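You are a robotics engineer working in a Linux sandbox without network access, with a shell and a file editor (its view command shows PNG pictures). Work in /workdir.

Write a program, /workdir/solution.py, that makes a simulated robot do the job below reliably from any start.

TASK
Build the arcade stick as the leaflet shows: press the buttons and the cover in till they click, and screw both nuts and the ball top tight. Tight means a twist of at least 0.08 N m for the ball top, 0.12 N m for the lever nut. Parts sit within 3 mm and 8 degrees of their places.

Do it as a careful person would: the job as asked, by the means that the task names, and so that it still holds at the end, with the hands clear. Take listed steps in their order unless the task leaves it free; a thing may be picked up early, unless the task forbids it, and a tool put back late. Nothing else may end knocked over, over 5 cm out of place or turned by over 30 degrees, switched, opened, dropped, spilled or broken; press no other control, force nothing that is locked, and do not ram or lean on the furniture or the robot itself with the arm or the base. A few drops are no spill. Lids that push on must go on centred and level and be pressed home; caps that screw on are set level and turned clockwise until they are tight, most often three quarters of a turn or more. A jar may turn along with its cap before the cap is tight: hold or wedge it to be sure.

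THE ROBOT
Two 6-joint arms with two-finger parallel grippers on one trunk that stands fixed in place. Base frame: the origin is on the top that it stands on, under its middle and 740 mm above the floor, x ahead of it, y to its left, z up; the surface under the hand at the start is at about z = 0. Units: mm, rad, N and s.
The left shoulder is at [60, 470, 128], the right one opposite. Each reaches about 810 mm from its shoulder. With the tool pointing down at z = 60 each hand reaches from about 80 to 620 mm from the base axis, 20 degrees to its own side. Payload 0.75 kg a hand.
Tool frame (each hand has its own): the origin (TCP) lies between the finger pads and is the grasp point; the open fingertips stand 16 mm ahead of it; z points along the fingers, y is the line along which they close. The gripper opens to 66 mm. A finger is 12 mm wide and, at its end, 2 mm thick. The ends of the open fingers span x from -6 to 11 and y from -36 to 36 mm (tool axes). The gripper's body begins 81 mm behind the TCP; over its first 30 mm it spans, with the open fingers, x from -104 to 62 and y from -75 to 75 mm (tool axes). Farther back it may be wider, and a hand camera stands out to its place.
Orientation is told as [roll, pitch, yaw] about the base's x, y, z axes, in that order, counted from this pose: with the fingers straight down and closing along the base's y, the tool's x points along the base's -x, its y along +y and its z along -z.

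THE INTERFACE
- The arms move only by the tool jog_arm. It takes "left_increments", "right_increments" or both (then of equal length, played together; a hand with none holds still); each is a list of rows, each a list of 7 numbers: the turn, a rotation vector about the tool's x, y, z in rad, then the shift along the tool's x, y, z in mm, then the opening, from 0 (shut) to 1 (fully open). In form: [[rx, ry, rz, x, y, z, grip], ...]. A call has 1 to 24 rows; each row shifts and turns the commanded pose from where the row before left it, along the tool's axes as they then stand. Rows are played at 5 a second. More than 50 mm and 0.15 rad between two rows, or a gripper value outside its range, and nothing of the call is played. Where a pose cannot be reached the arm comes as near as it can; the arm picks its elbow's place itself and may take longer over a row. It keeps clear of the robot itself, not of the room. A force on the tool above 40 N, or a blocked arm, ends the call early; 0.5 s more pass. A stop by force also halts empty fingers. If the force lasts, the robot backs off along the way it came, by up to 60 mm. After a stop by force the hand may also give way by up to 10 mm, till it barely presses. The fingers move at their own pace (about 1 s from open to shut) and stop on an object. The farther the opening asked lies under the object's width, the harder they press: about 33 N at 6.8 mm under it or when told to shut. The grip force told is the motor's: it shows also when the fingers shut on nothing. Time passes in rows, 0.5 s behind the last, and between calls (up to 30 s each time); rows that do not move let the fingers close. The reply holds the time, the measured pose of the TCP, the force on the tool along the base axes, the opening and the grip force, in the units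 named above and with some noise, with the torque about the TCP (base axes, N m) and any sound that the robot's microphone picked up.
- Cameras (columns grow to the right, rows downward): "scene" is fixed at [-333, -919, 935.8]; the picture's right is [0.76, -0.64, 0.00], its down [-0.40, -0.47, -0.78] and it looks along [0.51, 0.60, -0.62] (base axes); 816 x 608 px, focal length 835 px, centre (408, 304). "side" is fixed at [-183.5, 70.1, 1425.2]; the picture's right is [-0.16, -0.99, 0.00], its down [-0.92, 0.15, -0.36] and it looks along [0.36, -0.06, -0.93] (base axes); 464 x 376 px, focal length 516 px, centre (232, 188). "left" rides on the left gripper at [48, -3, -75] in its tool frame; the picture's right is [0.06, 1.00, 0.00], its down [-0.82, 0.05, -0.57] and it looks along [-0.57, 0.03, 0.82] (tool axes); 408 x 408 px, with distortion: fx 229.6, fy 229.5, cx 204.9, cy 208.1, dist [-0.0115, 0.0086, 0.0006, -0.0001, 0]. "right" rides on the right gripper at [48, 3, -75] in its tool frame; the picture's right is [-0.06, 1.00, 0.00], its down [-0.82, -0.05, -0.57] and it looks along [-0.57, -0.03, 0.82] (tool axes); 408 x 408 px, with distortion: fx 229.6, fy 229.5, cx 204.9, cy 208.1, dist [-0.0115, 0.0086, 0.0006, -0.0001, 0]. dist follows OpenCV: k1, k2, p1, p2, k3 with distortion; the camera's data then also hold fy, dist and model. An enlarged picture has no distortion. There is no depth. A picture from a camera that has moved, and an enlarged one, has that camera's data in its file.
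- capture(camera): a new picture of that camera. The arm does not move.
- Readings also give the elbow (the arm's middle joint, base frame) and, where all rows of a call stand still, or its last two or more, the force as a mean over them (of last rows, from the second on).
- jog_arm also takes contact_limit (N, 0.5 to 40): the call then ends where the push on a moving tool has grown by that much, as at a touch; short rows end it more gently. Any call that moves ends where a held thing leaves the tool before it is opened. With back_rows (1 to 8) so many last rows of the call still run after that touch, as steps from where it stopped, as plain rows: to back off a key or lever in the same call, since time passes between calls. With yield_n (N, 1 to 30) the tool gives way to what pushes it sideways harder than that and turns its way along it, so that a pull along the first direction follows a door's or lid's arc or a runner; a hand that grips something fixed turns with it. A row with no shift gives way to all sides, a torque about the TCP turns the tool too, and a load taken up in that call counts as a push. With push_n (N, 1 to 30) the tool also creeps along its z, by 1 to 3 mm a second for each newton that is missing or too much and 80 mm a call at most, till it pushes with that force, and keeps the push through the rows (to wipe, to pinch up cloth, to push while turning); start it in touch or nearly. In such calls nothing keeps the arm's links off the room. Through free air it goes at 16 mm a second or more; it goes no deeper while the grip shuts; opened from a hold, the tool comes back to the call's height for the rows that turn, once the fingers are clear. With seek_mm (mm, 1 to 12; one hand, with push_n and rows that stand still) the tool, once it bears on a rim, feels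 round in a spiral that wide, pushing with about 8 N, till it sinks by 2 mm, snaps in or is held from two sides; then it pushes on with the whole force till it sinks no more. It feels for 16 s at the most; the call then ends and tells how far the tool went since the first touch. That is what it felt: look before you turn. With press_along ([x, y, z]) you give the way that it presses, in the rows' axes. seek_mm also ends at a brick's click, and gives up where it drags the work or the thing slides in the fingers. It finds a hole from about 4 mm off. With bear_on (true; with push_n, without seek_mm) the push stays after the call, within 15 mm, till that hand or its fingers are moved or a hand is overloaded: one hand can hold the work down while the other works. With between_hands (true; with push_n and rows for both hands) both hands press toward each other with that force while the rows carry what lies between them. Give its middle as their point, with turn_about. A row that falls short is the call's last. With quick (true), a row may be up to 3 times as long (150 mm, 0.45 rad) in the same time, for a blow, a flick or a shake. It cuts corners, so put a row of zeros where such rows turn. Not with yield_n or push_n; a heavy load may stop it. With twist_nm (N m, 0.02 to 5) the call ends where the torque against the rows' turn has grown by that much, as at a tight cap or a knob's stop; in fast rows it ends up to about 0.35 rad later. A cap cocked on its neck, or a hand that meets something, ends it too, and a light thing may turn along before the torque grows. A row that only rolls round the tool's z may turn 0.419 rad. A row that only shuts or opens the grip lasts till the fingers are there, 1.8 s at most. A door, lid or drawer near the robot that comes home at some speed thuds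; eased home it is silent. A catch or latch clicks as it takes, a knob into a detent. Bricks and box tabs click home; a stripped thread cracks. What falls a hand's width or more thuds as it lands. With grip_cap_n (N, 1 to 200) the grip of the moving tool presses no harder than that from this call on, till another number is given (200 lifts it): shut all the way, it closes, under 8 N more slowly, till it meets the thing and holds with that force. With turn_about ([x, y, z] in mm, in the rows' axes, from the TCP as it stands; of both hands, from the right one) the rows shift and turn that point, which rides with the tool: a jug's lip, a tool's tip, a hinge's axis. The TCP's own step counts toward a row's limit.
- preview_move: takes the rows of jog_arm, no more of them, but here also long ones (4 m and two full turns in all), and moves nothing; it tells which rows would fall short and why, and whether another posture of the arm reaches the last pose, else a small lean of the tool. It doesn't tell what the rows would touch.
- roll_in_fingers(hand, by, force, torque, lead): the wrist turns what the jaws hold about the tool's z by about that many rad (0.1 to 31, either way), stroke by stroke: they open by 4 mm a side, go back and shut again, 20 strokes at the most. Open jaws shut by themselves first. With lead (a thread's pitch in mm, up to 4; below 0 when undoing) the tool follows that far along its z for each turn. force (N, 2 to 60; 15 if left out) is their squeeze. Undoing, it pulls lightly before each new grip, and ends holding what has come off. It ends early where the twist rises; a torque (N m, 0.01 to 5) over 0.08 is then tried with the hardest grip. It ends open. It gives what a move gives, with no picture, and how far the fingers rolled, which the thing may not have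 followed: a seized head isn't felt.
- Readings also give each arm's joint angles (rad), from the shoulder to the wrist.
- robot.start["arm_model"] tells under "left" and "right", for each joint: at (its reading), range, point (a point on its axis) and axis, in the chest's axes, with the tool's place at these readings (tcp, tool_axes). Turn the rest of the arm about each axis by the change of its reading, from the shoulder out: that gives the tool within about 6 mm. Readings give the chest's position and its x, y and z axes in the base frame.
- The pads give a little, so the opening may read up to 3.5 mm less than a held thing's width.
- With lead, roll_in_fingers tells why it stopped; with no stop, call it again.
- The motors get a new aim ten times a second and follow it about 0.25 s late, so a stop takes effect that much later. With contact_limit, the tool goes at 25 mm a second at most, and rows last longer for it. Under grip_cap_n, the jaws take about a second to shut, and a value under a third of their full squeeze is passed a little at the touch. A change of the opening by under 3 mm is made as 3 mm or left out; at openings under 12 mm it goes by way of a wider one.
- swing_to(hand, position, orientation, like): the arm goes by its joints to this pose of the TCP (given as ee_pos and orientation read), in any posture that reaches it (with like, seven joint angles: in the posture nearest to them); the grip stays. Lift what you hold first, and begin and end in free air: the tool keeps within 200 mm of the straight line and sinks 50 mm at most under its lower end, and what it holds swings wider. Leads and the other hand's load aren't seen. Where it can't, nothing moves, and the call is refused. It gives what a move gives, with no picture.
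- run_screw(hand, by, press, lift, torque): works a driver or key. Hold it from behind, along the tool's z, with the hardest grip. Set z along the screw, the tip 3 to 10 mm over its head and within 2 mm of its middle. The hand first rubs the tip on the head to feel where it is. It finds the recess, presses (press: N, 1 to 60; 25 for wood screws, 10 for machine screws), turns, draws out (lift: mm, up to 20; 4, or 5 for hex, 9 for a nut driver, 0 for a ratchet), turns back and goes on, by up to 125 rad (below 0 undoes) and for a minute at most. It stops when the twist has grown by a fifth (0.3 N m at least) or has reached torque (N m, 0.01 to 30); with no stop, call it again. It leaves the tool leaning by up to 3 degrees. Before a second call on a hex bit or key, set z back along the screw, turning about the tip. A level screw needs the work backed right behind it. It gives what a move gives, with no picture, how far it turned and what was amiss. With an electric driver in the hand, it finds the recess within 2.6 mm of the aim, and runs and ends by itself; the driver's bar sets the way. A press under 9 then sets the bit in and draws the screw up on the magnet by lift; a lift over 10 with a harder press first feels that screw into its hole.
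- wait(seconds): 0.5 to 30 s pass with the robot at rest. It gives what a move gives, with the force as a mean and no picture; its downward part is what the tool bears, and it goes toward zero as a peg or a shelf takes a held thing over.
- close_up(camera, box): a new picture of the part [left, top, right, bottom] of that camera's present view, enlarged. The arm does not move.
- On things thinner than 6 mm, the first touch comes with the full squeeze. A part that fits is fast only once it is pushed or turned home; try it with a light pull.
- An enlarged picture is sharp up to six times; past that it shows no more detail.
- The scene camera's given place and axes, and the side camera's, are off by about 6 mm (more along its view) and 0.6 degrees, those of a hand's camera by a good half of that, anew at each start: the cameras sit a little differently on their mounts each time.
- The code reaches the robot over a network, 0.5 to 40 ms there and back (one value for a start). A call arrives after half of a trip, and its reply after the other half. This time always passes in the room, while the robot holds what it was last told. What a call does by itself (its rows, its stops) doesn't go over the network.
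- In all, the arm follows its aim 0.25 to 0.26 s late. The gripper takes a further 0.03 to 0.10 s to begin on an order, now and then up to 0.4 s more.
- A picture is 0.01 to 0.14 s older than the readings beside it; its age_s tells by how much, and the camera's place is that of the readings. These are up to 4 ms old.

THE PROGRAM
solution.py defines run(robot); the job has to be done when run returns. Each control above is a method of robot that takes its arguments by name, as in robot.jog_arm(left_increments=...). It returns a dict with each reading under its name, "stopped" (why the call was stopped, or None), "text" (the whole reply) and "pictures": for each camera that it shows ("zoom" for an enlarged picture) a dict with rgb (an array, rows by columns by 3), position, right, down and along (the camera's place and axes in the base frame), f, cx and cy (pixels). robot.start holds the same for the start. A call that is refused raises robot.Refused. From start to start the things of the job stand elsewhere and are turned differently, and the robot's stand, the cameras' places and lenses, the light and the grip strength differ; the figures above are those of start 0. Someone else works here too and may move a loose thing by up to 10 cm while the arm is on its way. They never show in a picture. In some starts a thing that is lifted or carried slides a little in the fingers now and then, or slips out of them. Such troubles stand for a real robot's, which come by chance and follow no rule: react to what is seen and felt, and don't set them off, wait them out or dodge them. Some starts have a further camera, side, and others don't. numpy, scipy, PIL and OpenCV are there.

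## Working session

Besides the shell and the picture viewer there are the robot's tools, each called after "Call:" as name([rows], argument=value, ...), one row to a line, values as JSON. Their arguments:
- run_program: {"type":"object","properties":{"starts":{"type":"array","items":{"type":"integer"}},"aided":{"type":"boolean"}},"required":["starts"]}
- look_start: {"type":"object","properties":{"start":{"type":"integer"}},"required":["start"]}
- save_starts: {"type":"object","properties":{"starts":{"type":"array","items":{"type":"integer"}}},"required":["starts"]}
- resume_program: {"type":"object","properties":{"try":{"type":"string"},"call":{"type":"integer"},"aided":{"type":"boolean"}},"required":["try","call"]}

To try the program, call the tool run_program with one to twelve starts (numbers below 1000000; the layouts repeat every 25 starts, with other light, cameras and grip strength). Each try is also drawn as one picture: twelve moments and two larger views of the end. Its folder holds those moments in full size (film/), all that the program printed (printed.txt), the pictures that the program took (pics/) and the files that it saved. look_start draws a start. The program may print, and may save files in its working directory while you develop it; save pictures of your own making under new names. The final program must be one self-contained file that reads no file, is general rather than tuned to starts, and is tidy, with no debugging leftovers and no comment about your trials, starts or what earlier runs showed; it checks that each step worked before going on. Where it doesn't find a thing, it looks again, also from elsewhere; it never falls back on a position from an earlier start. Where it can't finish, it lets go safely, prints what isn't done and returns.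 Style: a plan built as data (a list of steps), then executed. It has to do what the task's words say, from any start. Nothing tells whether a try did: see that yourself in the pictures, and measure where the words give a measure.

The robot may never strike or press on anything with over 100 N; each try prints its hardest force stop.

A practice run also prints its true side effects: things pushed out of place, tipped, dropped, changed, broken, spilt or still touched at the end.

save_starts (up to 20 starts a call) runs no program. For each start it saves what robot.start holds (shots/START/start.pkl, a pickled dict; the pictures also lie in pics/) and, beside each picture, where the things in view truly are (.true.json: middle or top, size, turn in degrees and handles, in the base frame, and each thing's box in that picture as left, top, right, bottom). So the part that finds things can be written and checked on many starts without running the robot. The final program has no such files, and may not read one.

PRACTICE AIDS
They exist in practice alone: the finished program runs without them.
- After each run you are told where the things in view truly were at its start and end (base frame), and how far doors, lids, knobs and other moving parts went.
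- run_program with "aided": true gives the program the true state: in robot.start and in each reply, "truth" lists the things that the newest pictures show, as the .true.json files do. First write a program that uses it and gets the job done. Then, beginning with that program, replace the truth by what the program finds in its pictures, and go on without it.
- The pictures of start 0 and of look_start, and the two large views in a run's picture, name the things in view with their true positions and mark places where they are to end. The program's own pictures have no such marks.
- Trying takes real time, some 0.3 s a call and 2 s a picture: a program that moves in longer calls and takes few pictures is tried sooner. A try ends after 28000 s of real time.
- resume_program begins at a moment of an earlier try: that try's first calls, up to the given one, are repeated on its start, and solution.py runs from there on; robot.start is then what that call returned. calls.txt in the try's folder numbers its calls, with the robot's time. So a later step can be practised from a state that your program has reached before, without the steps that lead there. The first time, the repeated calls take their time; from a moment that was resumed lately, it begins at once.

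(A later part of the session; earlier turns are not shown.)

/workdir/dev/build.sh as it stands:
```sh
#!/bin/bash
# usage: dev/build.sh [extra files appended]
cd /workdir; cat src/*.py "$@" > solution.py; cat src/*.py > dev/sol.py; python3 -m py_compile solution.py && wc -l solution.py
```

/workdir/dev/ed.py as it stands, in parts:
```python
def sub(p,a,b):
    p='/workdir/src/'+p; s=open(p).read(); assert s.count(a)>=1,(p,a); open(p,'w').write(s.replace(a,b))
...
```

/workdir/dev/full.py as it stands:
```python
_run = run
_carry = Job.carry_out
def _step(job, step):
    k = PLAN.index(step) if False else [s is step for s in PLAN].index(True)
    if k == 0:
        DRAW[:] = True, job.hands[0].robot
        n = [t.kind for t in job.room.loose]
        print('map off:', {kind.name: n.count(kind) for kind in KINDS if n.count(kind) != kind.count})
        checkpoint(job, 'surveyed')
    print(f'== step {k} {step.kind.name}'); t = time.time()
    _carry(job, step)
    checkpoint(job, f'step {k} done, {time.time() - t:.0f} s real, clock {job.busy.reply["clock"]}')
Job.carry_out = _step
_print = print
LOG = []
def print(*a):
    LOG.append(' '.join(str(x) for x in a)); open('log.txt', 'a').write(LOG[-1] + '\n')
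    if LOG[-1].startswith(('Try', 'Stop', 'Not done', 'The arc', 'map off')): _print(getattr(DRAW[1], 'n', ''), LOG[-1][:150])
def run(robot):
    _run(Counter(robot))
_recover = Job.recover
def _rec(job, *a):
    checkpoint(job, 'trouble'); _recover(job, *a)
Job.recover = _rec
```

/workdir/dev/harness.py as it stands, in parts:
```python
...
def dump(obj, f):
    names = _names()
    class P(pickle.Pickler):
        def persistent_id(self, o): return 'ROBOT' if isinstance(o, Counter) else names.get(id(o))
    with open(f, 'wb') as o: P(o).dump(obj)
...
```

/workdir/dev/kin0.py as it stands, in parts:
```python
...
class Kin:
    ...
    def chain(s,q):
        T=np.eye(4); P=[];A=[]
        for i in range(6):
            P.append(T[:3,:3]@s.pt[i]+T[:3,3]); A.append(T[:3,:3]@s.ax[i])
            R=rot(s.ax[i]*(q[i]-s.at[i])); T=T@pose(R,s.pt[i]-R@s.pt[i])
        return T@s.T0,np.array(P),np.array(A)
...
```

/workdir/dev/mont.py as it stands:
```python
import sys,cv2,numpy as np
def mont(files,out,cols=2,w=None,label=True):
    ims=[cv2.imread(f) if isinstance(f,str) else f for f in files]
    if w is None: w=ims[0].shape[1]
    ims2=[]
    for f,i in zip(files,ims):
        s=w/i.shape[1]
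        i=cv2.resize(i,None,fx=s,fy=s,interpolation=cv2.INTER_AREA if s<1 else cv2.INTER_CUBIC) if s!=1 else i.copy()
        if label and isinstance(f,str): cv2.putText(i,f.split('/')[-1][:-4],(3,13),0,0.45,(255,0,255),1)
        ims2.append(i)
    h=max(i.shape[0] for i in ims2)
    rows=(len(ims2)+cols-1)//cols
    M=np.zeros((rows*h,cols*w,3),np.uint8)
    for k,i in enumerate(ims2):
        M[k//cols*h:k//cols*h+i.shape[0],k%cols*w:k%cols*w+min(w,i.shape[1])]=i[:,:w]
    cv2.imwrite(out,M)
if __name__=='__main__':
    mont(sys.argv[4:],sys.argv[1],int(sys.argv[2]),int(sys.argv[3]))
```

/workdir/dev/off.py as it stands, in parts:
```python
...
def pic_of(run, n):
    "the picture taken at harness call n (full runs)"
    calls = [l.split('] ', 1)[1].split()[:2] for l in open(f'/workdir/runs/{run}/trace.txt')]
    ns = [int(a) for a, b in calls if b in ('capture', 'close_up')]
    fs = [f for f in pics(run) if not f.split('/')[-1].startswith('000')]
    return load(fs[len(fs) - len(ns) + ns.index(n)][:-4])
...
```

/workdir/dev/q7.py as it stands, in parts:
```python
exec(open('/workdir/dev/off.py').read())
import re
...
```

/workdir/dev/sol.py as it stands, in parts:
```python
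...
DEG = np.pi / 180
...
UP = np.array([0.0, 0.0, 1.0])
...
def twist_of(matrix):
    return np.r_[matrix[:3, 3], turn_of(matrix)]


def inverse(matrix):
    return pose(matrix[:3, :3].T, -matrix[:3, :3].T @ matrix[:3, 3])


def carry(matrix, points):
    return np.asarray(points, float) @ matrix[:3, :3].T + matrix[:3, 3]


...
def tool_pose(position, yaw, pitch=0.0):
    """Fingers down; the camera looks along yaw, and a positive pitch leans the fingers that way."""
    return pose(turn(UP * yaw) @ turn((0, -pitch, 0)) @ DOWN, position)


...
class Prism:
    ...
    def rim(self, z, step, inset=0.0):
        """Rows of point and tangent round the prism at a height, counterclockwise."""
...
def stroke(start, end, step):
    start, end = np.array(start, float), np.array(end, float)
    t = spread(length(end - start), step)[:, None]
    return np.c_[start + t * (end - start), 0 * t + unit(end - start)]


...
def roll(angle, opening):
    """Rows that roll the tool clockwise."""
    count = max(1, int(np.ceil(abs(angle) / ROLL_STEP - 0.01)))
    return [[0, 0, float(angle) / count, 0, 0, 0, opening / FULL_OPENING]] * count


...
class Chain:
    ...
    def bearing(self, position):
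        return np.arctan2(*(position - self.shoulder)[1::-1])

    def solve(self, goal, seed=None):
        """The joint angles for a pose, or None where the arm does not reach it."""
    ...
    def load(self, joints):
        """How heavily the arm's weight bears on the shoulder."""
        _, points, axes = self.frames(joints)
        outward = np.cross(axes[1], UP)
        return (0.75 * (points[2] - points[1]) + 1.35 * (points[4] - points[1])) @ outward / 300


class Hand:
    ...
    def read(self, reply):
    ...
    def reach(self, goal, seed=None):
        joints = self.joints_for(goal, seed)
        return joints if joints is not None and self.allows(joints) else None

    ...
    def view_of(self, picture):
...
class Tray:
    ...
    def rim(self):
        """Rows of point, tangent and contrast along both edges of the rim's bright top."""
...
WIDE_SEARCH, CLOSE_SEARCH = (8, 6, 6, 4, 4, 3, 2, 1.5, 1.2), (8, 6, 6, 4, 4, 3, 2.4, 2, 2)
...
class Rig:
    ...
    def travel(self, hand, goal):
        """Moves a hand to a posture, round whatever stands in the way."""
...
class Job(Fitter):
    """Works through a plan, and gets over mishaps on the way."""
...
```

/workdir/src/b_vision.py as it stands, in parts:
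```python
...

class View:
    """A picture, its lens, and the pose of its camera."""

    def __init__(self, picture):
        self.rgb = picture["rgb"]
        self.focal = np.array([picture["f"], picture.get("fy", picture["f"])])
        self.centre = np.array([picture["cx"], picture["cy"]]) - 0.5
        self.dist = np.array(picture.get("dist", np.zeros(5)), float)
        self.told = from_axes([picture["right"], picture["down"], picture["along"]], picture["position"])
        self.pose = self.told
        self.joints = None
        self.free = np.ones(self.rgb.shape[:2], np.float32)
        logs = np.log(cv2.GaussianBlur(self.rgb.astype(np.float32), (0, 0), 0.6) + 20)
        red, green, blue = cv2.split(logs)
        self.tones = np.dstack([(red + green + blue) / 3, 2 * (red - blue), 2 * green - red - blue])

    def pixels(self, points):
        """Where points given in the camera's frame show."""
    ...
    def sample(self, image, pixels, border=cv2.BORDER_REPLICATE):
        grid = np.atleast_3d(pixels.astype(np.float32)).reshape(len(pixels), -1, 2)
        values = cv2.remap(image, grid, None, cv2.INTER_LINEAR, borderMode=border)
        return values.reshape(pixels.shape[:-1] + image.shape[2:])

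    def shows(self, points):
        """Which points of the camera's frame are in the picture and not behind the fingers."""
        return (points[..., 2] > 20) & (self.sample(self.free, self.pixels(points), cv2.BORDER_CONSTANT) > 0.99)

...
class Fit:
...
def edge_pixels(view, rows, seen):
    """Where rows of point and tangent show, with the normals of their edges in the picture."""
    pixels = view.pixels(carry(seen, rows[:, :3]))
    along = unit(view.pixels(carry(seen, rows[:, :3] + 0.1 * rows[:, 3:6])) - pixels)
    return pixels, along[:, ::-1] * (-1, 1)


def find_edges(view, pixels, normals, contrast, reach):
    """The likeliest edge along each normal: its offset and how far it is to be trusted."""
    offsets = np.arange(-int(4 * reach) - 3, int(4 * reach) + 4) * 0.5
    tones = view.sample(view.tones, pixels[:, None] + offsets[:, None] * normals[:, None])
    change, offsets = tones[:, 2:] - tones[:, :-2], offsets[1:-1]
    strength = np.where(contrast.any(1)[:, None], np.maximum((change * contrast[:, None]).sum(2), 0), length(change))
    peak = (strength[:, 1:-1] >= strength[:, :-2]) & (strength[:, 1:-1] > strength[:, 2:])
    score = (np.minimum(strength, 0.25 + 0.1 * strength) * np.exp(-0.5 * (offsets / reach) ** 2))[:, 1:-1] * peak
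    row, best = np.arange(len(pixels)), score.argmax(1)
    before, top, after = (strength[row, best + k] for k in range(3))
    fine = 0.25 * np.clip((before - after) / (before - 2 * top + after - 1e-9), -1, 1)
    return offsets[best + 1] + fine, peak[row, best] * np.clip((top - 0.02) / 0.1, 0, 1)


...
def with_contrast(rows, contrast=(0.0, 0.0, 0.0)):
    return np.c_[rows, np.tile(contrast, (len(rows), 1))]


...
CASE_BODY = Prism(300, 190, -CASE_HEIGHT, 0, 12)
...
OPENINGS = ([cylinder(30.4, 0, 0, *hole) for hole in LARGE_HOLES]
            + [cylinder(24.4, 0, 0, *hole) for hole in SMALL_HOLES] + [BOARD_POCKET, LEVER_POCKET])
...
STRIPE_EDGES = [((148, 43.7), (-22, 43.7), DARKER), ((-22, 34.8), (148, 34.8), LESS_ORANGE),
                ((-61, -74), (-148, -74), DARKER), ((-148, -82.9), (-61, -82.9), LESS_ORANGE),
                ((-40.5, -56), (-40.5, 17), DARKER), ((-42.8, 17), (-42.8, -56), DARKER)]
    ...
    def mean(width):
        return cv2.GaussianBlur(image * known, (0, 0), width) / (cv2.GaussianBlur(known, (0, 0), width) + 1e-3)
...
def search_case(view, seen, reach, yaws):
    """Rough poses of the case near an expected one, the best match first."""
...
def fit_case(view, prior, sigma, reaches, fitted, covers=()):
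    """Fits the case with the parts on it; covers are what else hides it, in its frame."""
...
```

```bash
cd /workdir && cat dev/ed.py && cat > /tmp/e.py <<'EOF'
exec(open('/workdir/dev/ed.py').read())
sub('a_geometry.py','''        logs = np.log(cv2.GaussianBlur(self.rgb.astype(np.float32), (0, 0), 0.6) + 20)
        red, green, blue = cv2.split(logs)
        self.tones = np.dstack([(red + green + blue) / 3, 2 * (red - blue), 2 * green - red - blue])
''','''        self.smooth = cv2.GaussianBlur(self.rgb.astype(np.float32), (0, 0), 0.6) + 20
        self.tones = np.log(self.smooth) @ TONES
''')
sub('a_geometry.py','''class View:
''','''TONES = np.float32([[1 / 3, 2, -1], [1 / 3, 0, 2], [1 / 3, -2, -1]])    # lightness, warmth and greenness


class View:
''')
sub('b_vision.py','''    tones = view.sample(view.tones, pixels[:, None] + offsets[:, None] * normals[:, None])
    change,''','''    colours = view.sample(view.smooth, pixels[:, None] + offsets[:, None] * normals[:, None])
    tones = colours / colours.mean(1, keepdims=True) @ TONES
    change,''')
EOF
grep -n "class View" src/*.py; python3 /tmp/e.py; dev/build.sh dev/harness.py dev/dbg.py dev/full.py
```

```text
def sub(p,a,b):
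    p='/workdir/src/'+p; s=open(p).read(); assert s.count(a)>=1,(p,a); open(p,'w').write(s.replace(a,b))
def between(p,a,b,new):
    p='/workdir/src/'+p; s=open(p).read(); i=s.index(a); j=s.index(b,i) if b else len(s); open(p,'w').write(s[:i]+new+s[j:])
src/b_vision.py:5:class View:
2010 solution.pyTraceback (most recent call last):
  File "/tmp/e.py", line 2, in <module>
    sub('a_geometry.py','''        logs = np.log(cv2.GaussianBlur(self.rgb.astype(np.float32), (0, 0), 0.6) + 20)
    ~~~^^^^^^^^^^^^^^^^^^^^^^^^^^^^^^^^^^^^^^^^^^^^^^^^^^^^^^^^^^^^^^^^^^^^^^^^^^^^^^^^^^^^^^^^^^^^^^^^^^^^^^^^^^
            red, green, blue = cv2.split(logs)
            ^^^^^^^^^^^^^^^^^^^^^^^^^^^^^^^^^^
    ...<2 lines>...
            self.tones = np.log(self.smooth) @ TONES
            ^^^^^^^^^^^^^^^^^^^^^^^^^^^^^^^^^^^^^^^^
    ''')
    ^^^^
  File "<string>", line 2, in sub
AssertionError: ('/workdir/src/a_geometry.py', '        logs = np.log(cv2.GaussianBlur(self.rgb.astype(np.float32), (0, 0), 0.6) + 20)\n        red, green, blue = cv2.split(logs)\n        self.tones = np.dstack([(red + green + blue) / 3, 2 * (red - blue), 2 * green - red - blue])\n')
```

```bash
cd /workdir && sed -i 's/a_geometry.py/b_vision.py/' /tmp/e.py && python3 /tmp/e.py; dev/build.sh dev/harness.py dev/dbg.py dev/full.py
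cat > /tmp/a.py <<'EOF'
exec(open('/workdir/dev/off.py').read())
import pickle
class R: pass
groups=[with_contrast(shape.rim(0, 2.5)) for shape in OPENINGS + [CASE_BODY]]+[with_contrast(stroke((*a, 0), (*b, 0), 2.5), tone) for a, b, tone in STRIPE_EDGES]
names=['L%d'%i for i in range(8)]+['S0','S1','S2','board','lever','body']+['st%d'%i for i in range(6)]
for run,s in (('036_start59',9),('036_start62',12),('036_start53',3),('036_start61',11),('036_start58',8)):
    r=R(); r.start=pickle.load(open(f'/workdir/shots/{s}/start.pkl','rb'))
    job=Job(r); h=job.hands[0]; acc={n:[] for n in names}
    for n in (7,9,11,19,21,23):
        p=pic_of(run,n); v=View(p); h.joints=h.chain.solve(v.told@inverse(h.told_mount)); 
        view=h.view_of(p); view.pose=view.told
        trials = search_case(view, inverse(view.pose) @ job.room.case, 110, np.arange(-20, 21, 2.5) * DEG)
        b=max([fit_case(view, trial, (30, 30, 30, 0.1, 0.1, 0.1), WIDE_SEARCH, []) for trial in trials[:2]],key=lambda f:f.matched)
        for nm,rows in zip(names,groups):
            rows=rows[view.shows(carry(b.seen,rows[:,:3]))]
            if len(rows)<3: continue
            px,nr=edge_pixels(view,rows,b.seen); off,tr=find_edges(view,px,nr,rows[:,6:],1.5)
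            out=np.cross(rows[:,3:6],UP); per=((view.pixels(carry(b.seen,rows[:,:3]+.1*out))-px)*nr).sum(1)*10
            acc[nm]+=list((off/per)[tr>.3])
    print(run,' '.join(f'{n}:{np.median(v):.2f}' for n,v in acc.items() if v))
EOF
python3 /tmp/a.py
```

```text
2013 solution.py
036_start59 L0:-0.07 L1:-0.11 L2:-0.16 L3:-0.24 L4:-0.25 L5:-0.32 L6:-0.25 L7:-0.59 S0:-0.06 S1:-0.14 S2:-0.21 board:0.03 lever:0.13 body:-0.02 st0:0.32 st1:0.83 st2:0.18 st3:0.63 st4:0.38 st5:0.33
036_start62 L0:-0.11 L1:-0.14 L2:-0.17 L3:-0.32 L4:-0.28 L5:-0.52 L6:-0.35 L7:-0.51 S0:-0.24 S1:-0.30 S2:-0.28 board:0.08 lever:0.09 body:-0.09 st0:0.29 st1:0.83 st2:0.30 st3:0.54 st4:0.36 st5:0.26
036_start53 L0:-0.11 L1:-0.15 L2:-0.13 L3:-0.17 L4:-0.17 L5:-0.21 L6:-0.13 L7:-0.28 S0:-0.14 S1:-0.10 S2:-0.12 board:0.01 lever:0.03 body:0.00 st0:0.15 st1:0.44 st2:0.10 st3:0.41 st4:0.01 st5:0.05
036_start61 L0:-0.06 L1:-0.10 L2:-0.09 L3:-0.15 L4:-0.21 L5:-0.27 L6:-0.16 L7:-0.30 S0:-0.10 S1:-0.11 S2:-0.17 board:0.05 lever:0.08 body:-0.05 st0:0.21 st1:0.59 st2:0.09 st3:0.54 st4:0.12 st5:0.16
036_start58 L0:-0.20 L1:-0.13 L2:-0.23 L3:-0.25 L4:-0.32 L5:-0.39 L6:-0.45 L7:-0.52 S0:-0.17 S1:-0.17 S2:-0.24 board:0.03 lever:0.13 body:-0.03 st0:0.43 st1:0.48 st2:0.20 st3:0.61 st4:0.27 st5:0.18
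```

```bash
cd /workdir && grep -n "Trying\|Stopped\|^== " runs/036_start58/log.txt | head -40; sed -n '/== step 3/,$p' runs/036_start58/log.txt | head -60; awk '{split($0,a,"] "); split(a[2],b," "); if (b[1]>=196 && b[1]<=226) print a[2]}' runs/036_start58/trace.txt | cut -c1-220
```

```text
3:== step 0 encoder board
26:== step 1 cover
53:== step 2 white button
78:== step 3 white button
104:== step 4 white button
109:Trying again: the fingers do not get round the white button
115:Trying again: the fingers do not get round the white button
118:Trying again: the right hand did not get where it was sent
124:Trying again: the fingers do not get round the white button
127:Trying again: the right hand did not get where it was sent
133:Trying again: the fingers do not get round the white button
136:Trying again: the right hand did not get where it was sent
139:Trying again: the right hand did not get where it was sent
141:Stopped: the white button could not be fitted
== step 3 white button
172   grasp right [ 147.81 -199.01    0.  ] 1.17 39.7 0.0 True
174     raw [ 0.04 -0.02  1.63] 336 574
174   found [ 147.   -197.69    0.59] [ 147.81 -199.01    0.  ] 0.71
176     raw [-0.02  0.32 -0.18] 353 579
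178   width 25.9 [-0.62 -0.28  0.18] [-1.0, 1.3, 10.2]
179     tipped  [ 0.8  -0.05 -0.65] [-0.37 -0.04 -0.  ] 307 481
179     in hand [-0.79 -0.15  0.66] [-0.05 -0.   -0.  ] 306 481 w 25.9
179   held [ 2.1  -0.04 29.53]
182     tipped  [ 0.29  0.13 -0.35] [ 0.15 -0.16  0.01] 303 473
182     in hand [-0.17 -0.02  0.32] [-0.03  0.03  0.  ] 313 481 w 25.9
182   held [ 2.07 -0.06 29.6 ]
183     case [-0.43 -0.48  0.14] [ 0.02 -0.08  0.04] 309 381
185     case [ 0.01  0.39 -0.12] [-0.13 -0.03 -0.07] 216 321
185   off [ 0.09 -1.28  3.05]
187     case [-0.   -0.03 -0.14] [-0.11 -0.03  0.  ] 214 321
187   off [ 0.02 -1.2   2.66]
189     case [ 0.03 -0.26 -0.29] [-0.16 -0.03  0.01] 217 317
189   off [-0.4  -0.61  2.65]
190   down 11.5 [ 0.77 -0.48  9.55] [2.2, 4.1, 2.9]
191   down 6.0 [0.71 0.12 5.24] [3.4, 3.1, 3.0]
195     case [ 0.05  0.19 -0.3 ] [-0.05  0.06 -0.01] 284 395
196   seated [-0.3  -0.03  2.73 -0.04 -0.05  0.  ] 346 534 True
200   push 9 [ 0.95 -0.62  1.58] [0.3, -0.1, 13.3] 0
201   push 15 [ 0.66 -0.89  0.82] [5.6, 6.1, 21.1] 1
[ck 202] step 3 done, 57 s real, clock 304.9
== step 4 white button
202   grasp right [ 217.85 -435.28    0.  ] 1.91 39.7 0.0 True
204     raw [ 0.01 -0.02  1.59] 350 572
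204   found [ 217.43 -435.83    0.57] [ 217.85 -435.28    0.  ] 0.78
206     raw [ 0.05  0.15 -0.02] 397 573
Trying again: the fingers do not get round the white button
[ck 210] trouble
212   grasp right [ 217.48 -435.68    0.56] 2.97 39.7 0.0 True
215     raw [0.   0.02 1.86] 270 573
215   found [ 217.37 -435.68    0.65] [ 217.48 -435.68    0.56] 0.73
217     raw [-0.36 -0.1   0.53] 313 576
Trying again: the fingers do not get round the white button
[ck 221] trouble
223   grasp right [ 217.07 -435.69    0.91] 8.08 34.7 0.0 True
Trying again: the right hand did not get where it was sent
[ck 224] trouble
225   grasp right [ 217.07 -435.69    0.91] 8.08 34.7 0.0 True
228     raw [ 0.02 -0.03  1.14] 381 572
228   found [ 217.4  -435.58    0.45] [ 217.07 -435.69    0.91] 0.79
230     raw [ 0.11 -0.19  0.18] 375 562
Trying again: the fingers do not get round the white button
[ck 234] trouble
236   grasp right [ 217.54 -435.8     0.54] 9.76 39.7 0.0 True
Trying again: the right hand did not get where it was sent
[ck 237] trouble
238   grasp right [ 217.54 -435.8     0.54] 9.76 39.7 0.0 True
241     raw [0.   0.02 1.65] 278 573
241   found [ 217.31 -435.71    0.64] [ 217.54 -435.8     0.54] 0.71
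243     raw [-0.08 -0.22  0.71] 267 575
Trying again: the fingers do not get round the white button
[ck 247] trouble
249   grasp right [ 217.3  -435.78    0.94] 9.78 39.7 0.0 True
Trying again: the right hand did not get where it was sent
[ck 251] trouble
196 close_up {'camera': 'right', 'box': [84, 10, 324, 250]}
197 jog_arm right rows=1 p=[336.1, -90.3, 97.2
198 jog_arm right rows=6 p=[341.4, -90.7, 81.0
199 jog_arm right rows=7 p=[341.5, -90.1, 74.4
200 jog_arm right rows=4 p=[341.4, -90.3, 74.2
201 jog_arm right rows=4 p=[341.1, -90.6, 73.4
202 jog_arm right rows=6 p=[341.8, -90.7, 97.5
203 jog_arm right rows=14 p=[225.4, -442.7, 101.0
204 close_up {'camera': 'right', 'box': [84, 10, 324, 250]}
205 jog_arm right rows=7 p=[223.4, -443.4, 64.4
206 close_up {'camera': 'right', 'box': [84, 10, 324, 250]}
207 jog_arm right rows=8 p=[223.9, -441.1, 39.5
208 jog_arm right rows=6 p=[223.5, -441.5, 37.6
209 jog_arm right rows=6 p=[222.9, -442.6, 35.8
210 jog_arm right rows=6 p=[221.8, -441.3, 34.9
211 jog_arm right rows=1 p=[220.7, -441.8, 33.7
212 jog_arm right rows=7 p=[223.3, -441.5, 92.3
213 jog_arm right rows=24 p=[223.5, -438.7, 108.4
214 jog_arm right rows=6 p=[222.8, -436.9, 103.4
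215 close_up {'camera': 'right', 'box': [84, 10, 324, 250]}
216 jog_arm right rows=7 p=[220.1, -436.4, 63.0
217 close_up {'camera': 'right', 'box': [84, 10, 324, 250]}
218 jog_arm right rows=8 p=[217.9, -436.0, 46.6
219 jog_arm right rows=6 p=[217.2, -437.5, 46.9
220 jog_arm right rows=6 p=[216.7, -436.5, 48.4
221 jog_arm right rows=6 p=[214.5, -437.5, 52.3
222 jog_arm right rows=1 p=[214.1, -437.2, 51.8
223 jog_arm right rows=7 p=[215.4, -437.9, 132.9
224 jog_arm right rows=20 p=[218.9, -445.2, 120.4
225 jog_arm right rows=1 p=[218.6, -445.2, 120.1
226 swing_to right rows=0 p=[219.9, -444.6, 118.9
```

```bash
cd /workdir && grep -E "\] (20[3-9]|21[0-9]|22[0-9]|23[0-7]) " runs/036_start58/trace.txt | grep -v close_up | cut -c1-330; grep -E "\] (29[5-9]|30[0-9]) " runs/036_start54/trace.txt | grep -v close_up | cut -c1-330; cat runs/03[56]*/trace.txt | grep -o "stop=.*" | sed 's/[-0-9.]\+/N/g' | sed 's/"[a-z]* joints allow[^"]*"//' | sort | uniq -c | sort -rn | cut -c1-300
```

```text
[0.7+3.0s c=308.9] 203 jog_arm right rows=14 p=[225.4, -442.7, 101.0] F=[4.6, 0.3, 0.2] w=65.9 g=0.1 stop=None ["right joints allow a turn about the tool's z of: [1.396, -4.538]"]
[0.3+1.6s c=311.0] 205 jog_arm right rows=7 p=[223.4, -443.4, 64.4] F=[1.2, -1.1, 3.4] w=40.0 g=0.1 stop=None ["right hand out of reach, approached as far as the arm can: row 6 (row 6: the arm would meet the robot's body; short by 5.0 mm and 0.0 rad)", "right joints allow a turn about the tool's z of: [1.396, -4.538]"]
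[0.1+1.7s c=313.2] 207 jog_arm right rows=8 p=[223.9, -441.1, 39.5] F=[0.3, -0.4, 3.4] w=40.0 g=0.1 stop=None ["right joints allow a turn about the tool's z of: [1.396, -2.269]"]
[0.0+1.3s c=314.9] 208 jog_arm right rows=6 p=[223.5, -441.5, 37.6] F=[0.4, 0.9, 2.5] w=40.0 g=0.1 stop=None ["right joints allow a turn about the tool's z of: [1.396, -0.175]"]
[0.0+1.7s c=316.6] 209 jog_arm right rows=6 p=[222.9, -442.6, 35.8] F=[0.6, 0.7, 2.4] w=40.0 g=0.0 stop=None ["right joints allow a turn about the tool's z of: [0.524, 0.0]"]
[0.0+1.2s c=318.3] 210 jog_arm right rows=6 p=[221.8, -441.3, 34.9] F=[2.3, 1.2, 1.5] w=40.0 g=0.2 stop=None ["right joints allow a turn about the tool's z of: [0.524, 0.0]"]
[0.0+0.7s c=319.2] 211 jog_arm right rows=1 p=[220.7, -441.8, 33.7] F=[3.1, 1.0, 0.0] w=48.0 g=0.0 stop=None ["right joints allow a turn about the tool's z of: [0.349, 0.0]"]
[0.0+1.8s c=321.2] 212 jog_arm right rows=7 p=[223.3, -441.5, 92.3] F=[0.2, 0.8, -3.6] w=48.0 g=0.0 stop=None ["right joints allow a turn about the tool's z of: [1.396, -4.538]"]
[0.9+4.5s c=327.6] 213 jog_arm right rows=24 p=[223.5, -438.7, 108.4] F=[0.5, -0.3, 2.2] w=65.9 g=0.1 stop=None ["right joints allow a turn about the tool's z of: [3.316, -2.793]"]
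[0.0+1.1s c=329.3] 214 jog_arm right rows=6 p=[222.8, -436.9, 103.4] F=[1.1, 0.1, 2.4] w=65.9 g=0.1 stop=None ["right joints allow a turn about the tool's z of: [3.84, -2.269]"]
[0.4+1.7s c=331.6] 216 jog_arm right rows=7 p=[220.1, -436.4, 63.0] F=[0.3, -0.3, 2.5] w=40.0 g=0.1 stop=None ["right joints allow a turn about the tool's z of: [3.84, -2.269]"]
[0.1+1.7s c=333.6] 218 jog_arm right rows=8 p=[217.9, -436.0, 46.6] F=[-0.2, -0.1, 2.0] w=40.0 g=0.0 stop=None ["right hand out of reach, approached as far as the arm can: row 7 (row 7: the arm would meet the robot's body; short by 5.0 mm and 0.0 rad)", "right joints allow a turn about the tool's z of: [1.92, 0.0]"]
[0.0+1.3s c=335.3] 219 jog_arm right rows=6 p=[217.2, -437.5, 46.9] F=[0.2, 1.0, 2.6] w=40.0 g=0.1 stop=None ["right joints allow a turn about the tool's z of: [1.92, 0.0]"]
[0.0+1.4s c=337.1] 220 jog_arm right rows=6 p=[216.7, -436.5, 48.4] F=[-0.1, 0.3, 3.1] w=40.0 g=0.1 stop=None ["right joints allow a turn about the tool's z of: [1.92, 0.0]"]
[0.0+1.3s c=338.6] 221 jog_arm right rows=6 p=[214.5, -437.5, 52.3] F=[0.7, -0.4, 1.7] w=40.0 g=0.1 stop=None ["right hand out of reach, approached as far as the arm can: row 5 (row 5: the arm would meet the robot's body; short by 4.0 mm and 0.0 rad)", "right joints allow a turn about the tool's z of: [1.92, 0.0]"]
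[0.0+0.7s c=339.5] 222 jog_arm right rows=1 p=[214.1, -437.2, 51.8] F=[0.3, 0.1, 1.9] w=48.0 g=0.1 stop=None ["right joints allow a turn about the tool's z of: [1.92, 0.0]"]
[0.0+1.6s c=341.4] 223 jog_arm right rows=7 p=[215.4, -437.9, 132.9] F=[1.4, 0.0, -2.5] w=48.0 g=0.1 stop=None ["right joints allow a turn about the tool's z of: [3.84, -2.269]"]
[1.7+4.3s c=347.7] 224 jog_arm right rows=20 p=[218.9, -445.2, 120.4] F=[-0.6, 0.4, 2.7] w=65.9 g=0.1 stop=None ["right joints allow a turn about the tool's z of: [1.92, -4.014]"]
[0.0+0.6s c=348.4] 225 jog_arm right rows=1 p=[218.6, -445.2, 120.1] F=[0.9, -0.2, 2.0] w=65.9 g=0.0 stop=None ["right joints allow a turn about the tool's z of: [1.92, -4.014]"]
[1.8+2.2s c=350.9] 226 swing_to right rows=0 p=[219.9, -444.6, 118.9] F=[-0.8, -0.7, 2.6] w=65.9 g=0.1 stop=None []
[0.0+1.6s c=352.6] 227 jog_arm right rows=6 p=[219.2, -440.2, 88.5] F=[0.3, 0.2, 2.8] w=65.9 g=0.0 stop=None ["right joints allow a turn about the tool's z of: [1.92, -4.014]"]
[0.3+1.5s c=354.4] 229 jog_arm right rows=6 p=[215.6, -440.1, 57.6] F=[-0.4, -0.3, 2.4] w=35.0 g=0.1 stop=None ["right hand out of reach, approached as far as the arm can: row 5 (row 5: the arm would meet the robot's body; short by 8.0 mm and 0.0 rad)", "right joints allow a turn about the tool's z of: [1.92, -4.014]"]
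[0.1+1.5s c=356.2] 231 jog_arm right rows=8 p=[213.7, -442.2, 44.1] F=[-0.3, 0.4, 1.3] w=35.0 g=0.0 stop=None ["right hand out of reach, approached as far as the arm can: row 6 (row 6: the arm would meet the robot's body; short by 6.0 mm and 0.0 rad)", "right joints allow a turn about the tool's z of: [0.0, -1.571]"]
[0.0+0.7s c=356.9] 232 jog_arm right rows=6 p=[204.0, -443.7, 45.8] F=[2.6, 0.0, -4.4] w=34.7 g=0.1 stop=None ["right hand out of reach, approached as far as the arm can: row 1 (row 1: the arm would meet the robot's body; short by 7.0 mm and 0.017 rad)", "right joints allow a turn about the tool's z of: [0.0, -1.571]"]
[0.0+0.7s c=357.7] 233 jog_arm right rows=7 p=[203.9, -443.7, 46.1] F=[1.5, -0.6, -4.4] w=34.9 g=0.0 stop=None ["right hand out of reach, approached as far as the arm can: row 1 (row 1: the arm would meet the robot's body; short by 26.0 mm and 0.087 rad)", "right joints allow a turn about the tool's z of: [0.0, -1.571]"]
[0.0+0.8s c=358.4] 234 jog_arm right rows=7 p=[204.0, -443.6, 46.2] F=[1.9, -0.4, -3.7] w=35.0 g=0.0 stop=None ["right hand out of reach, approached as far as the arm can: row 1 (row 1: the arm would meet the robot's body; short by 24.0 mm and 0.087 rad)", "right joints allow a turn about the tool's z of: [0.0, -1.571]"]
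[0.0+0.7s c=359.1] 235 jog_arm right rows=1 p=[205.5, -442.9, 47.9] F=[5.8, -0.3, -3.7] w=42.7 g=0.0 stop=None ["right joints allow a turn about the tool's z of: [0.0, -1.571]"]
[0.0+1.7s c=361.0] 236 jog_arm right rows=7 p=[204.6, -441.0, 135.0] F=[1.0, 0.7, -2.9] w=43.0 g=0.1 stop=None ["right joints allow a turn about the tool's z of: [1.92, -4.014]"]
[1.9+5.0s c=367.8] 237 jog_arm right rows=22 p=[213.1, -435.7, 119.8] F=[1.5, -0.4, 2.0] w=65.9 g=0.1 stop=None ["right joints allow a turn about the tool's z of: [4.014, -1.92]"]
[0.0+1.9s c=439.9] 295 jog_arm right rows=6 p=[207.6, -1.1, 101.6] F=[0.1, -0.6, -2.0] w=0.0 g=25.7 stop=None ["right joints allow a turn about the tool's z of: [4.538, -1.396]"]
[1.1+4.9s c=446.3] 296 jog_arm right rows=24 p=[418.4, -257.1, 103.7] F=[3.5, 2.6, 0.0] w=65.6 g=0.0 stop=None ["right joints allow a turn about the tool's z of: [2.269, -3.84]"]
[0.0+0.6s c=447.0] 297 jog_arm right rows=1 p=[419.3, -259.5, 103.9] F=[3.3, 2.1, -1.4] w=65.6 g=0.1 stop=None ["right joints allow a turn about the tool's z of: [2.094, -3.84]"]
[0.4+1.8s c=449.3] 299 jog_arm right rows=7 p=[420.5, -261.7, 58.8] F=[0.7, -0.4, 1.3] w=45.6 g=0.1 stop=None ["right joints allow a turn about the tool's z of: [2.094, -3.84]"]
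[0.1+1.6s c=451.4] 301 jog_arm right rows=7 p=[420.0, -260.2, 32.1] F=[0.7, 0.0, 1.7] w=45.6 g=0.1 stop=None ["right joints allow a turn about the tool's z of: [2.094, -3.84]"]
[0.0+1.4s c=453.1] 302 jog_arm right rows=6 p=[419.2, -262.8, 31.0] F=[3.7, 3.3, -2.3] w=45.6 g=0.1 stop=None ["right joints allow a turn about the tool's z of: [2.094, -3.84]"]
[0.0+1.7s c=454.8] 303 jog_arm right rows=6 p=[417.4, -263.7, 31.7] F=[5.0, 2.1, -0.9] w=45.6 g=0.0 stop=None ["right joints allow a turn about the tool's z of: [2.094, -3.84]"]
[0.0+1.4s c=456.5] 304 jog_arm right rows=6 p=[421.1, -261.1, 36.1] F=[0.4, -0.1, -2.5] w=45.6 g=0.1 stop=None ["right joints allow a turn about the tool's z of: [2.094, -3.84]"]
[0.0+0.7s c=457.4] 305 jog_arm right rows=1 p=[421.2, -261.0, 36.3] F=[1.8, 0.6, -2.0] w=53.7 g=0.0 stop=None ["right joints allow a turn about the tool's z of: [2.094, -3.84]"]
[0.0+1.7s c=459.4] 306 jog_arm right rows=7 p=[422.6, -259.7, 86.7] F=[1.2, 0.6, -2.5] w=53.7 g=0.0 stop=None ["right joints allow a turn about the tool's z of: [2.094, -3.84]"]
[1.0+3.3s c=463.4] 307 jog_arm right rows=13 p=[418.9, -256.8, 104.3] F=[1.0, 0.0, -1.8] w=65.6 g=0.0 stop=None ["right joints allow a turn about the tool's z of: [3.142, -2.793]"]
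[0.3+2.1s c=465.7] 309 jog_arm right rows=7 p=[419.5, -258.2, 58.6] F=[0.9, -0.1, 1.0] w=45.6 g=0.0 stop=None ["right joints allow a turn about the tool's z of: [3.142, -2.793]"]
   3104 stop=None []
    219 stop=None [, 'stops so far: N, the hardest at N N']
     63 stop=None [, 'heard: snap']
     12 stop=None ["right hand out of reach, approached as far as the arm can: row N (row N: the arm would meet the robot's body; short by N mm and N rad)", ]
      7 stop=stopped in row N (left hand): the torque grew by the amount asked; the commanded pose is now the measured one [, 'stopped in row N (left hand): the torque grew by the amount asked; the commanded pose is now the measured one']
      4 stop=None ['stops so far: N, the hardest at N N']
      3 stop=stopped in row N (left hand): the torque grew by the amount asked; the commanded pose is now the measured one [, 'stops so far: N, the hardest at N N', 'stopped in row N (left hand): the torque grew by the amount asked; the commanded pose is now the measured one']
      1 stop=stopped in row N (left hand): the held thing left the tool; the commanded pose is now the measured one [, 'heard: thud', 'stopped in row N (left hand): the held thing left the tool; the commanded pose is now the measured one']
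      1 stop=stopped in row N (left hand): the force on the tool passed its limit at N N (the readings are from after the stop); the commanded pose is now the measured one [, 'stops so far: N, the hardest at N N', 'stopped in row N (left hand): the force on the tool passed its limit at N N (the read
```

```bash
cd /workdir && ls runs/036_start58 | grep -v "^o0" | head -40; ls runs/036_start58/film; grep -n "" runs/036_start58/calls.txt | sed -n '205,215p' | cut -c1-300
```

```text
calls.txt
ck_107.pkl
ck_140.pkl
ck_172.pkl
ck_202.pkl
ck_210.pkl
ck_221.pkl
ck_224.pkl
ck_234.pkl
ck_237.pkl
ck_247.pkl
ck_251.pkl
ck_254.pkl
ck_83.pkl
film
film.png
lag.txt
log.txt
pics
printed.txt
solution.py
trace.txt
00_0s.png
01_21s.png
02_39s.png
03_69s.png
04_92s.png
05_140s.png
06_168s.png
07_197s.png
08_238s.png
09_299s.png
10_351s.png
11_406s.png
205:205 311.0 s jog_arm
206:206 311.0 s close_up
207:207 313.2 s jog_arm
208:208 314.9 s jog_arm
209:209 316.6 s jog_arm
210:210 318.3 s jog_arm
211:211 319.2 s jog_arm
212:212 321.2 s jog_arm
213:213 327.6 s jog_arm
214:214 329.3 s jog_arm
215:215 329.3 s close_up
```

```bash
cd /workdir && python3 dev/mont.py v/m.jpg 2 816 runs/036_start58/film/10_351s.png runs/036_start58/film/11_406s.png; grep -n "preview" -r dev/*.py | head; python3 - <<'EOF'
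import pickle,numpy as np
np.set_printoptions(precision=1,suppress=True)
s=pickle.load(open('/workdir/shots/8/start.pkl','rb'))
m=s['arm_model']['right']
for k in m: print(k, m[k])
EOF
```

```text
at [0.86307, 0.04398, 0.0, 1.30498, -0.00175, 1.80135, 0.86167]
range [[-3.05433, 3.05433], [-1.81514, 1.22173], [0.0, 0.0], [0.03491, 3.10669], [-3.05433, 3.05433], [-1.8326, 2.19911], [-3.05433, 3.05433]]
point [[60.0, -470.0, -48.0], [60.0, -470.0, 0.0], [60.0, -470.0, 0.0], [107.3, -414.8, 297.1], [234.1, -266.5, 341.1], [297.5, -192.4, 363.1], [297.1, -193.2, 258.4]]
axis [[0.0, 0.0, 1.0], [-0.7598, 0.6501, 0.0], [0.0, 0.0, 0.0], [-0.7598, 0.6501, 0.0], [0.6342, 0.7412, 0.22], [-0.7596, 0.6504, -0.0017], [-0.0044, -0.0076, -1.0]]
slides [False, False, False, False, False, False, False]
tcp [296.7, -193.9, 163.4]
tool_axes [[-1.0, -0.0003, 0.0036], [-0.0003, 1.0, -0.0076], [-0.0036, -0.0076, -1.0]]
```

View /workdir/v/m.jpg

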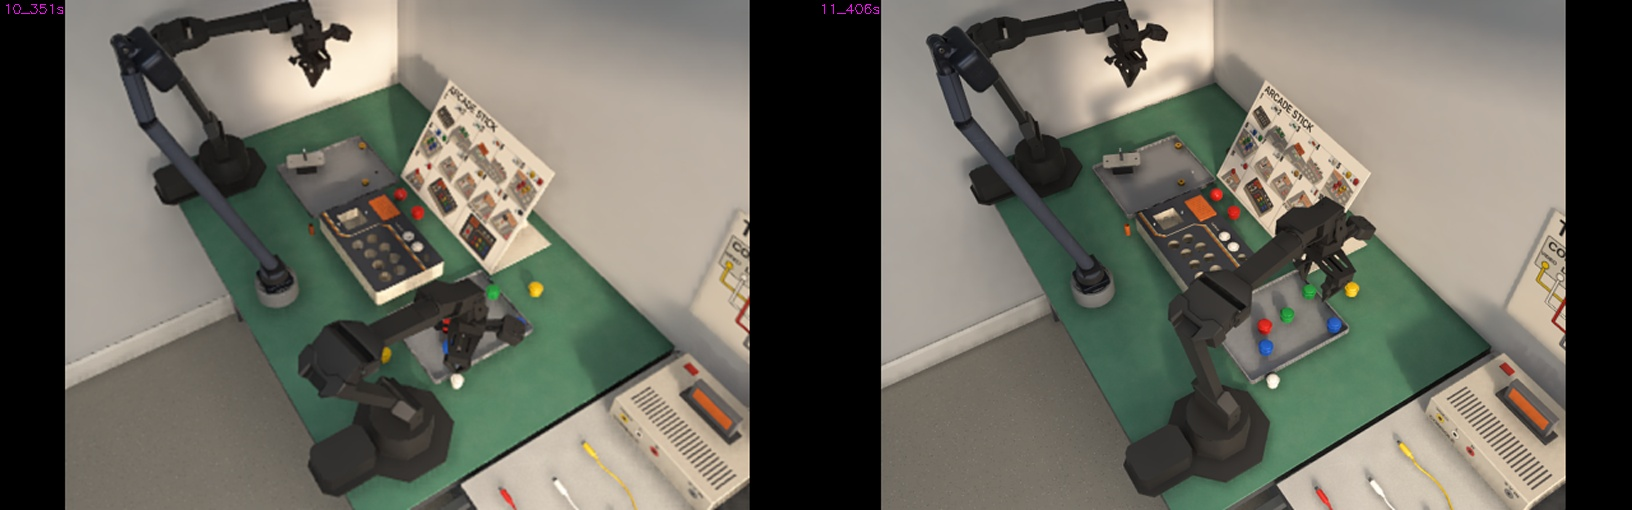

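```bash
cd /workdir && cat > dev/p1.py <<'EOF'
def run(robot):
    job=Job(robot); out=[]; t0=time.time()
    h=job.hands[1]; job.travel(job.hands[0], job.hands[0].reach(tool_pose((330,400,240),0)))
    job.travel(h,h.reach(tool_pose((330,-330,200),0)))
    rng=np.random.default_rng(int(abs(robot.start['left_ee_pos'][1])*10))
    while time.time()-t0<240:
        trunk=rng.random()<0.3
        yaw=rng.uniform(-2.2,2.2); pitch=rng.choice([0,0,0,12,-12,22,-22,32,-30,40,-45])*DEG; z=rng.choice([12,20,30,45,70,100,150]); grip=rng.choice([1,.6,.4])
        if trunk: c=np.zeros(2); b=rng.uniform(-1.5,0.5); r0=270; yaw+=h.chain.bearing(np.r_[150*np.cos(b),150*np.sin(b),0])
        else: c=h.chain.shoulder[:2]; b=rng.uniform(-0.6,1.8); r0=290; yaw+=b
        P=lambda r,z,p=pitch,y=yaw: tool_pose((*(c+r*np.array([np.cos(b),np.sin(b)])),z),y,p)
        poses=[h.command,tool_pose((330,-330,200),yaw/2),tool_pose((330,-330,200),yaw),P(r0,160)]+[P(r0-11*k,z) for k in range(21)]
        js=[];seed=h.joints
        for p in poses[1:]:
            j=h.chain.solve(p,seed); js.append(j); seed=seed if j is None else j
        if js[3] is None or abs(js[3][5])>2.9: continue
        rows=[[*np.roll(twist_of(inverse(a)@b_),3).tolist(),float(grip)] for a,b_ in zip(poses,poses[1:])]
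        try: r=robot.preview_move(right_increments=rows)
        except robot.Refused as e: print('refused',e); continue
        out.append(dict(trunk=trunk,yaw=yaw,pitch=pitch,z=z,b=b,grip=grip,poses=poses[1:],js=js,text=r['text']))
    pickle.dump(out,open('probe.pkl','wb'))
    print(len(out)); 
    for o in out[:3]: print(o['text'][:700])
EOF
dev/build.sh dev/harness.py dev/p1.py
```

```text
1979 solution.py
```

Call:
run_program(starts=[0,1,2])

```text
start 0: the program ran to its end; ended at 41 s after 1263 calls; force stops 0; side effects: none; picture: runs/037_start0/film.png
truly, at the start (base frame, mm): arcade stick case middle [252.0, -15.0, 29.0], turned -89.0 degrees; lever unit middle [278.0, 341.0, 39.0], turned -19.0 degrees; shaft sleeve middle [131.0, 324.0, 16.0], turned 77.0 degrees; dust disc middle [397.0, 357.0, 9.0], turned 13.0 degrees; encoder board middle [589.0, 285.0, 7.0], turned 24.0 degrees; large push button middle [284.0, -310.0, 17.0], turned -90.0 degrees; large push button middle [424.0, 29.0, 13.0], turned -159.0 degrees; large push button middle [233.0, -511.0, 13.0], turned -64.0 degrees; large push button middle [442.0, -487.0, 13.0], turned -73.0 degrees; large push button middle [270.0, -382.0, 17.0], turned -151.0 degrees; large push button middle [346.0, -310.0, 17.0], turned -90.0 degrees; large push button middle [411.0, -180.0, 13.0], turned -135.0 degrees; large push button middle [423.0, -329.0, 17.0], turned 91.0 degrees; small push button middle [124.0, -200.0, 13.0], turned 149.0 degrees; small push button middle [284.0, -248.0, 17.0], turned -90.0 degrees; small push button middle [211.0, -312.0, 17.0], turned -130.0 degrees
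truly, at the end (base frame, mm): arcade stick case middle [252.0, -15.0, 29.0], turned -89.0 degrees; lever unit middle [278.0, 341.0, 39.0], turned -19.0 degrees; shaft sleeve middle [131.0, 324.0, 16.0], turned 77.0 degrees; dust disc middle [397.0, 357.0, 9.0], turned 13.0 degrees; encoder board middle [589.0, 285.0, 7.0], turned 24.0 degrees; large push button middle [284.0, -310.0, 17.0], turned -90.0 degrees; large push button middle [424.0, 29.0, 13.0], turned -159.0 degrees; large push button middle [233.0, -511.0, 13.0], turned -64.0 degrees; large push button middle [442.0, -487.0, 13.0], turned -73.0 degrees; large push button middle [270.0, -382.0, 17.0], turned -151.0 degrees; large push button middle [346.0, -310.0, 17.0], turned -90.0 degrees; large push button middle [411.0, -180.0, 13.0], turned -135.0 degrees; large push button middle [423.0, -329.0, 17.0], turned 91.0 degrees; small push button middle [124.0, -200.0, 13.0], turned 149.0 degrees; small push button middle [284.0, -248.0, 17.0], turned -90.0 degrees; small push button middle [211.0, -312.0, 17.0], turned -130.0 degrees
1259
right hand would fall short: row 12, 13, 14, 15, 16, 17, 18, 19, 20, 21, 22, 23, 24 (row 12: the arm would meet the robot's body; short by 4.0 mm and 0.0 rad; no clear posture reaches the last pose from here)
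right hand would fall short: row 22, 23, 24 (row 22: the arm would meet the robot's body; short by 7.0 mm and 0.0 rad; no clear posture reaches the last pose from here)
right hand would fall short: row 4, 12, 13, 14, 15, 16, 17, 18, 19, 20, 21, 22, 23, 24 (row 4: the arm can't take that pose from this posture; short by 6.0 mm and 0.0 rad; no clear posture reaches the last pose from here)

start 1: the program ran to its end; ended at 50 s after 1241 calls; force stops 0; side effects: none; picture: runs/037_start1/film.png
truly, at the start (base frame, mm): arcade stick case middle [275.0, -15.0, 29.0], turned -90.0 degrees; lever unit middle [257.0, 348.0, 39.0], turned -90.0 degrees; shaft sleeve middle [356.0, 318.0, 20.0], turned 54.0 degrees; dust disc middle [475.0, 250.0, 5.0], turned -165.0 degrees; encoder board middle [301.0, 242.0, 11.0], turned -90.0 degrees; large push button middle [284.0, -310.0, 17.0], turned -90.0 degrees; large push button middle [368.0, -248.0, 17.0], turned 134.0 degrees; large push button middle [238.0, -394.0, 17.0], turned 27.0 degrees; large push button middle [387.0, -397.0, 17.0], turned -77.0 degrees; large push button middle [108.0, -120.0, 13.0], turned 88.0 degrees; large push button middle [346.0, -310.0, 17.0], turned -90.0 degrees; large push button middle [206.0, -281.0, 17.0], turned -27.0 degrees; large push button middle [408.0, -326.0, 17.0], turned -172.0 degrees; small push button middle [41.0, -335.0, 13.0], turned -17.0 degrees; small push button middle [284.0, -248.0, 17.0], turned -90.0 degrees; small push button middle [425.0, -96.0, 13.0], turned 53.0 degrees
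truly, at the end (base frame, mm): arcade stick case middle [275.0, -15.0, 29.0], turned -90.0 degrees; lever unit middle [257.0, 348.0, 39.0], turned -90.0 degrees; shaft sleeve middle [356.0, 318.0, 20.0], turned 54.0 degrees; dust disc middle [475.0, 250.0, 5.0], turned -165.0 degrees; encoder board middle [301.0, 242.0, 11.0], turned -90.0 degrees; large push button middle [284.0, -310.0, 17.0], turned -90.0 degrees; large push button middle [368.0, -248.0, 17.0], turned 134.0 degrees; large push button middle [238.0, -394.0, 17.0], turned 27.0 degrees; large push button middle [387.0, -397.0, 17.0], turned -77.0 degrees; large push button middle [108.0, -120.0, 13.0], turned 88.0 degrees; large push button middle [346.0, -310.0, 17.0], turned -90.0 degrees; large push button middle [206.0, -281.0, 17.0], turned -27.0 degrees; large push button middle [408.0, -326.0, 17.0], turned -172.0 degrees; small push button middle [41.0, -335.0, 13.0], turned -17.0 degrees; small push button middle [284.0, -248.0, 17.0], turned -90.0 degrees; small push button middle [425.0, -96.0, 13.0], turned 53.0 degrees
1237
right hand would fall short: row 17, 18, 19, 20, 21, 22, 23, 24 (row 17: the arm would meet the robot's body; short by 11.0 mm and 0.0 rad; no clear posture reaches the last pose from here)
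right hand would fall short: row 19, 20, 21, 22, 23, 24 (row 19: the arm would meet the robot's body; short by 11.0 mm and 0.0 rad; no clear posture reaches the last pose from here)
every row is in reach

start 2: the program ran to its end; ended at 43 s after 1258 calls; force stops 0; side effects: none; picture: runs/037_start2/film.png
truly, at the start (base frame, mm): arcade stick case middle [275.0, 35.0, 29.0], turned -90.0 degrees; lever unit middle [228.0, 417.0, 39.0], turned 44.0 degrees; shaft sleeve middle [491.0, 447.0, 16.0], turned -24.0 degrees; dust disc middle [408.0, 308.0, 9.0], turned -7.0 degrees; encoder board middle [540.0, 335.0, 7.0], turned 8.0 degrees; large push button middle [284.0, -260.0, 17.0], turned -90.0 degrees; large push button middle [427.0, 105.0, 13.0], turned -100.0 degrees; large push button middle [369.0, -437.0, 13.0], turned 17.0 degrees; large push button middle [365.0, -321.0, 17.0], turned 117.0 degrees; large push button middle [222.0, -198.0, 17.0], turned -90.0 degrees; large push button middle [346.0, -260.0, 17.0], turned -90.0 degrees; large push button middle [205.0, -442.0, 13.0], turned -138.0 degrees; large push button middle [89.0, -134.0, 13.0], turned -101.0 degrees; small push button middle [282.0, -436.0, 13.0], turned -102.0 degrees; small push button middle [284.0, -198.0, 17.0], turned -90.0 degrees; small push button middle [70.0, -217.0, 13.0], turned 93.0 degrees
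truly, at the end (base frame, mm): arcade stick case middle [275.0, 35.0, 29.0], turned -90.0 degrees; lever unit middle [228.0, 417.0, 39.0], turned 44.0 degrees; shaft sleeve middle [491.0, 447.0, 16.0], turned -24.0 degrees; dust disc middle [408.0, 308.0, 9.0], turned -7.0 degrees; encoder board middle [540.0, 335.0, 7.0], turned 8.0 degrees; large push button middle [284.0, -260.0, 17.0], turned -90.0 degrees; large push button middle [427.0, 105.0, 13.0], turned -100.0 degrees; large push button middle [369.0, -437.0, 13.0], turned 17.0 degrees; large push button middle [365.0, -321.0, 17.0], turned 117.0 degrees; large push button middle [222.0, -198.0, 17.0], turned -90.0 degrees; large push button middle [346.0, -260.0, 17.0], turned -90.0 degrees; large push button middle [205.0, -442.0, 13.0], turned -138.0 degrees; large push button middle [89.0, -134.0, 13.0], turned -101.0 degrees; small push button middle [282.0, -436.0, 13.0], turned -102.0 degrees; small push button middle [284.0, -198.0, 17.0], turned -90.0 degrees; small push button middle [70.0, -217.0, 13.0], turned 93.0 degrees
1254
right hand would fall short: row 22, 23, 24 (row 22: the arm would meet the robot's body; short by 14.0 mm and 0.0 rad; no clear posture reaches the last pose from here)
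right hand would fall short: row 16, 17, 18, 19, 20, 21, 22, 23, 24 (row 16: the arm would meet the robot's body; short by 8.0 mm and 0.0 rad; no clear posture reaches the last pose from here)
right hand would fall short: row 20, 21, 22, 23, 24 (row 20: the arm would meet the robot's body; short by 13.0 mm and 0.0 rad; no clear posture reaches the last pose from here)
```

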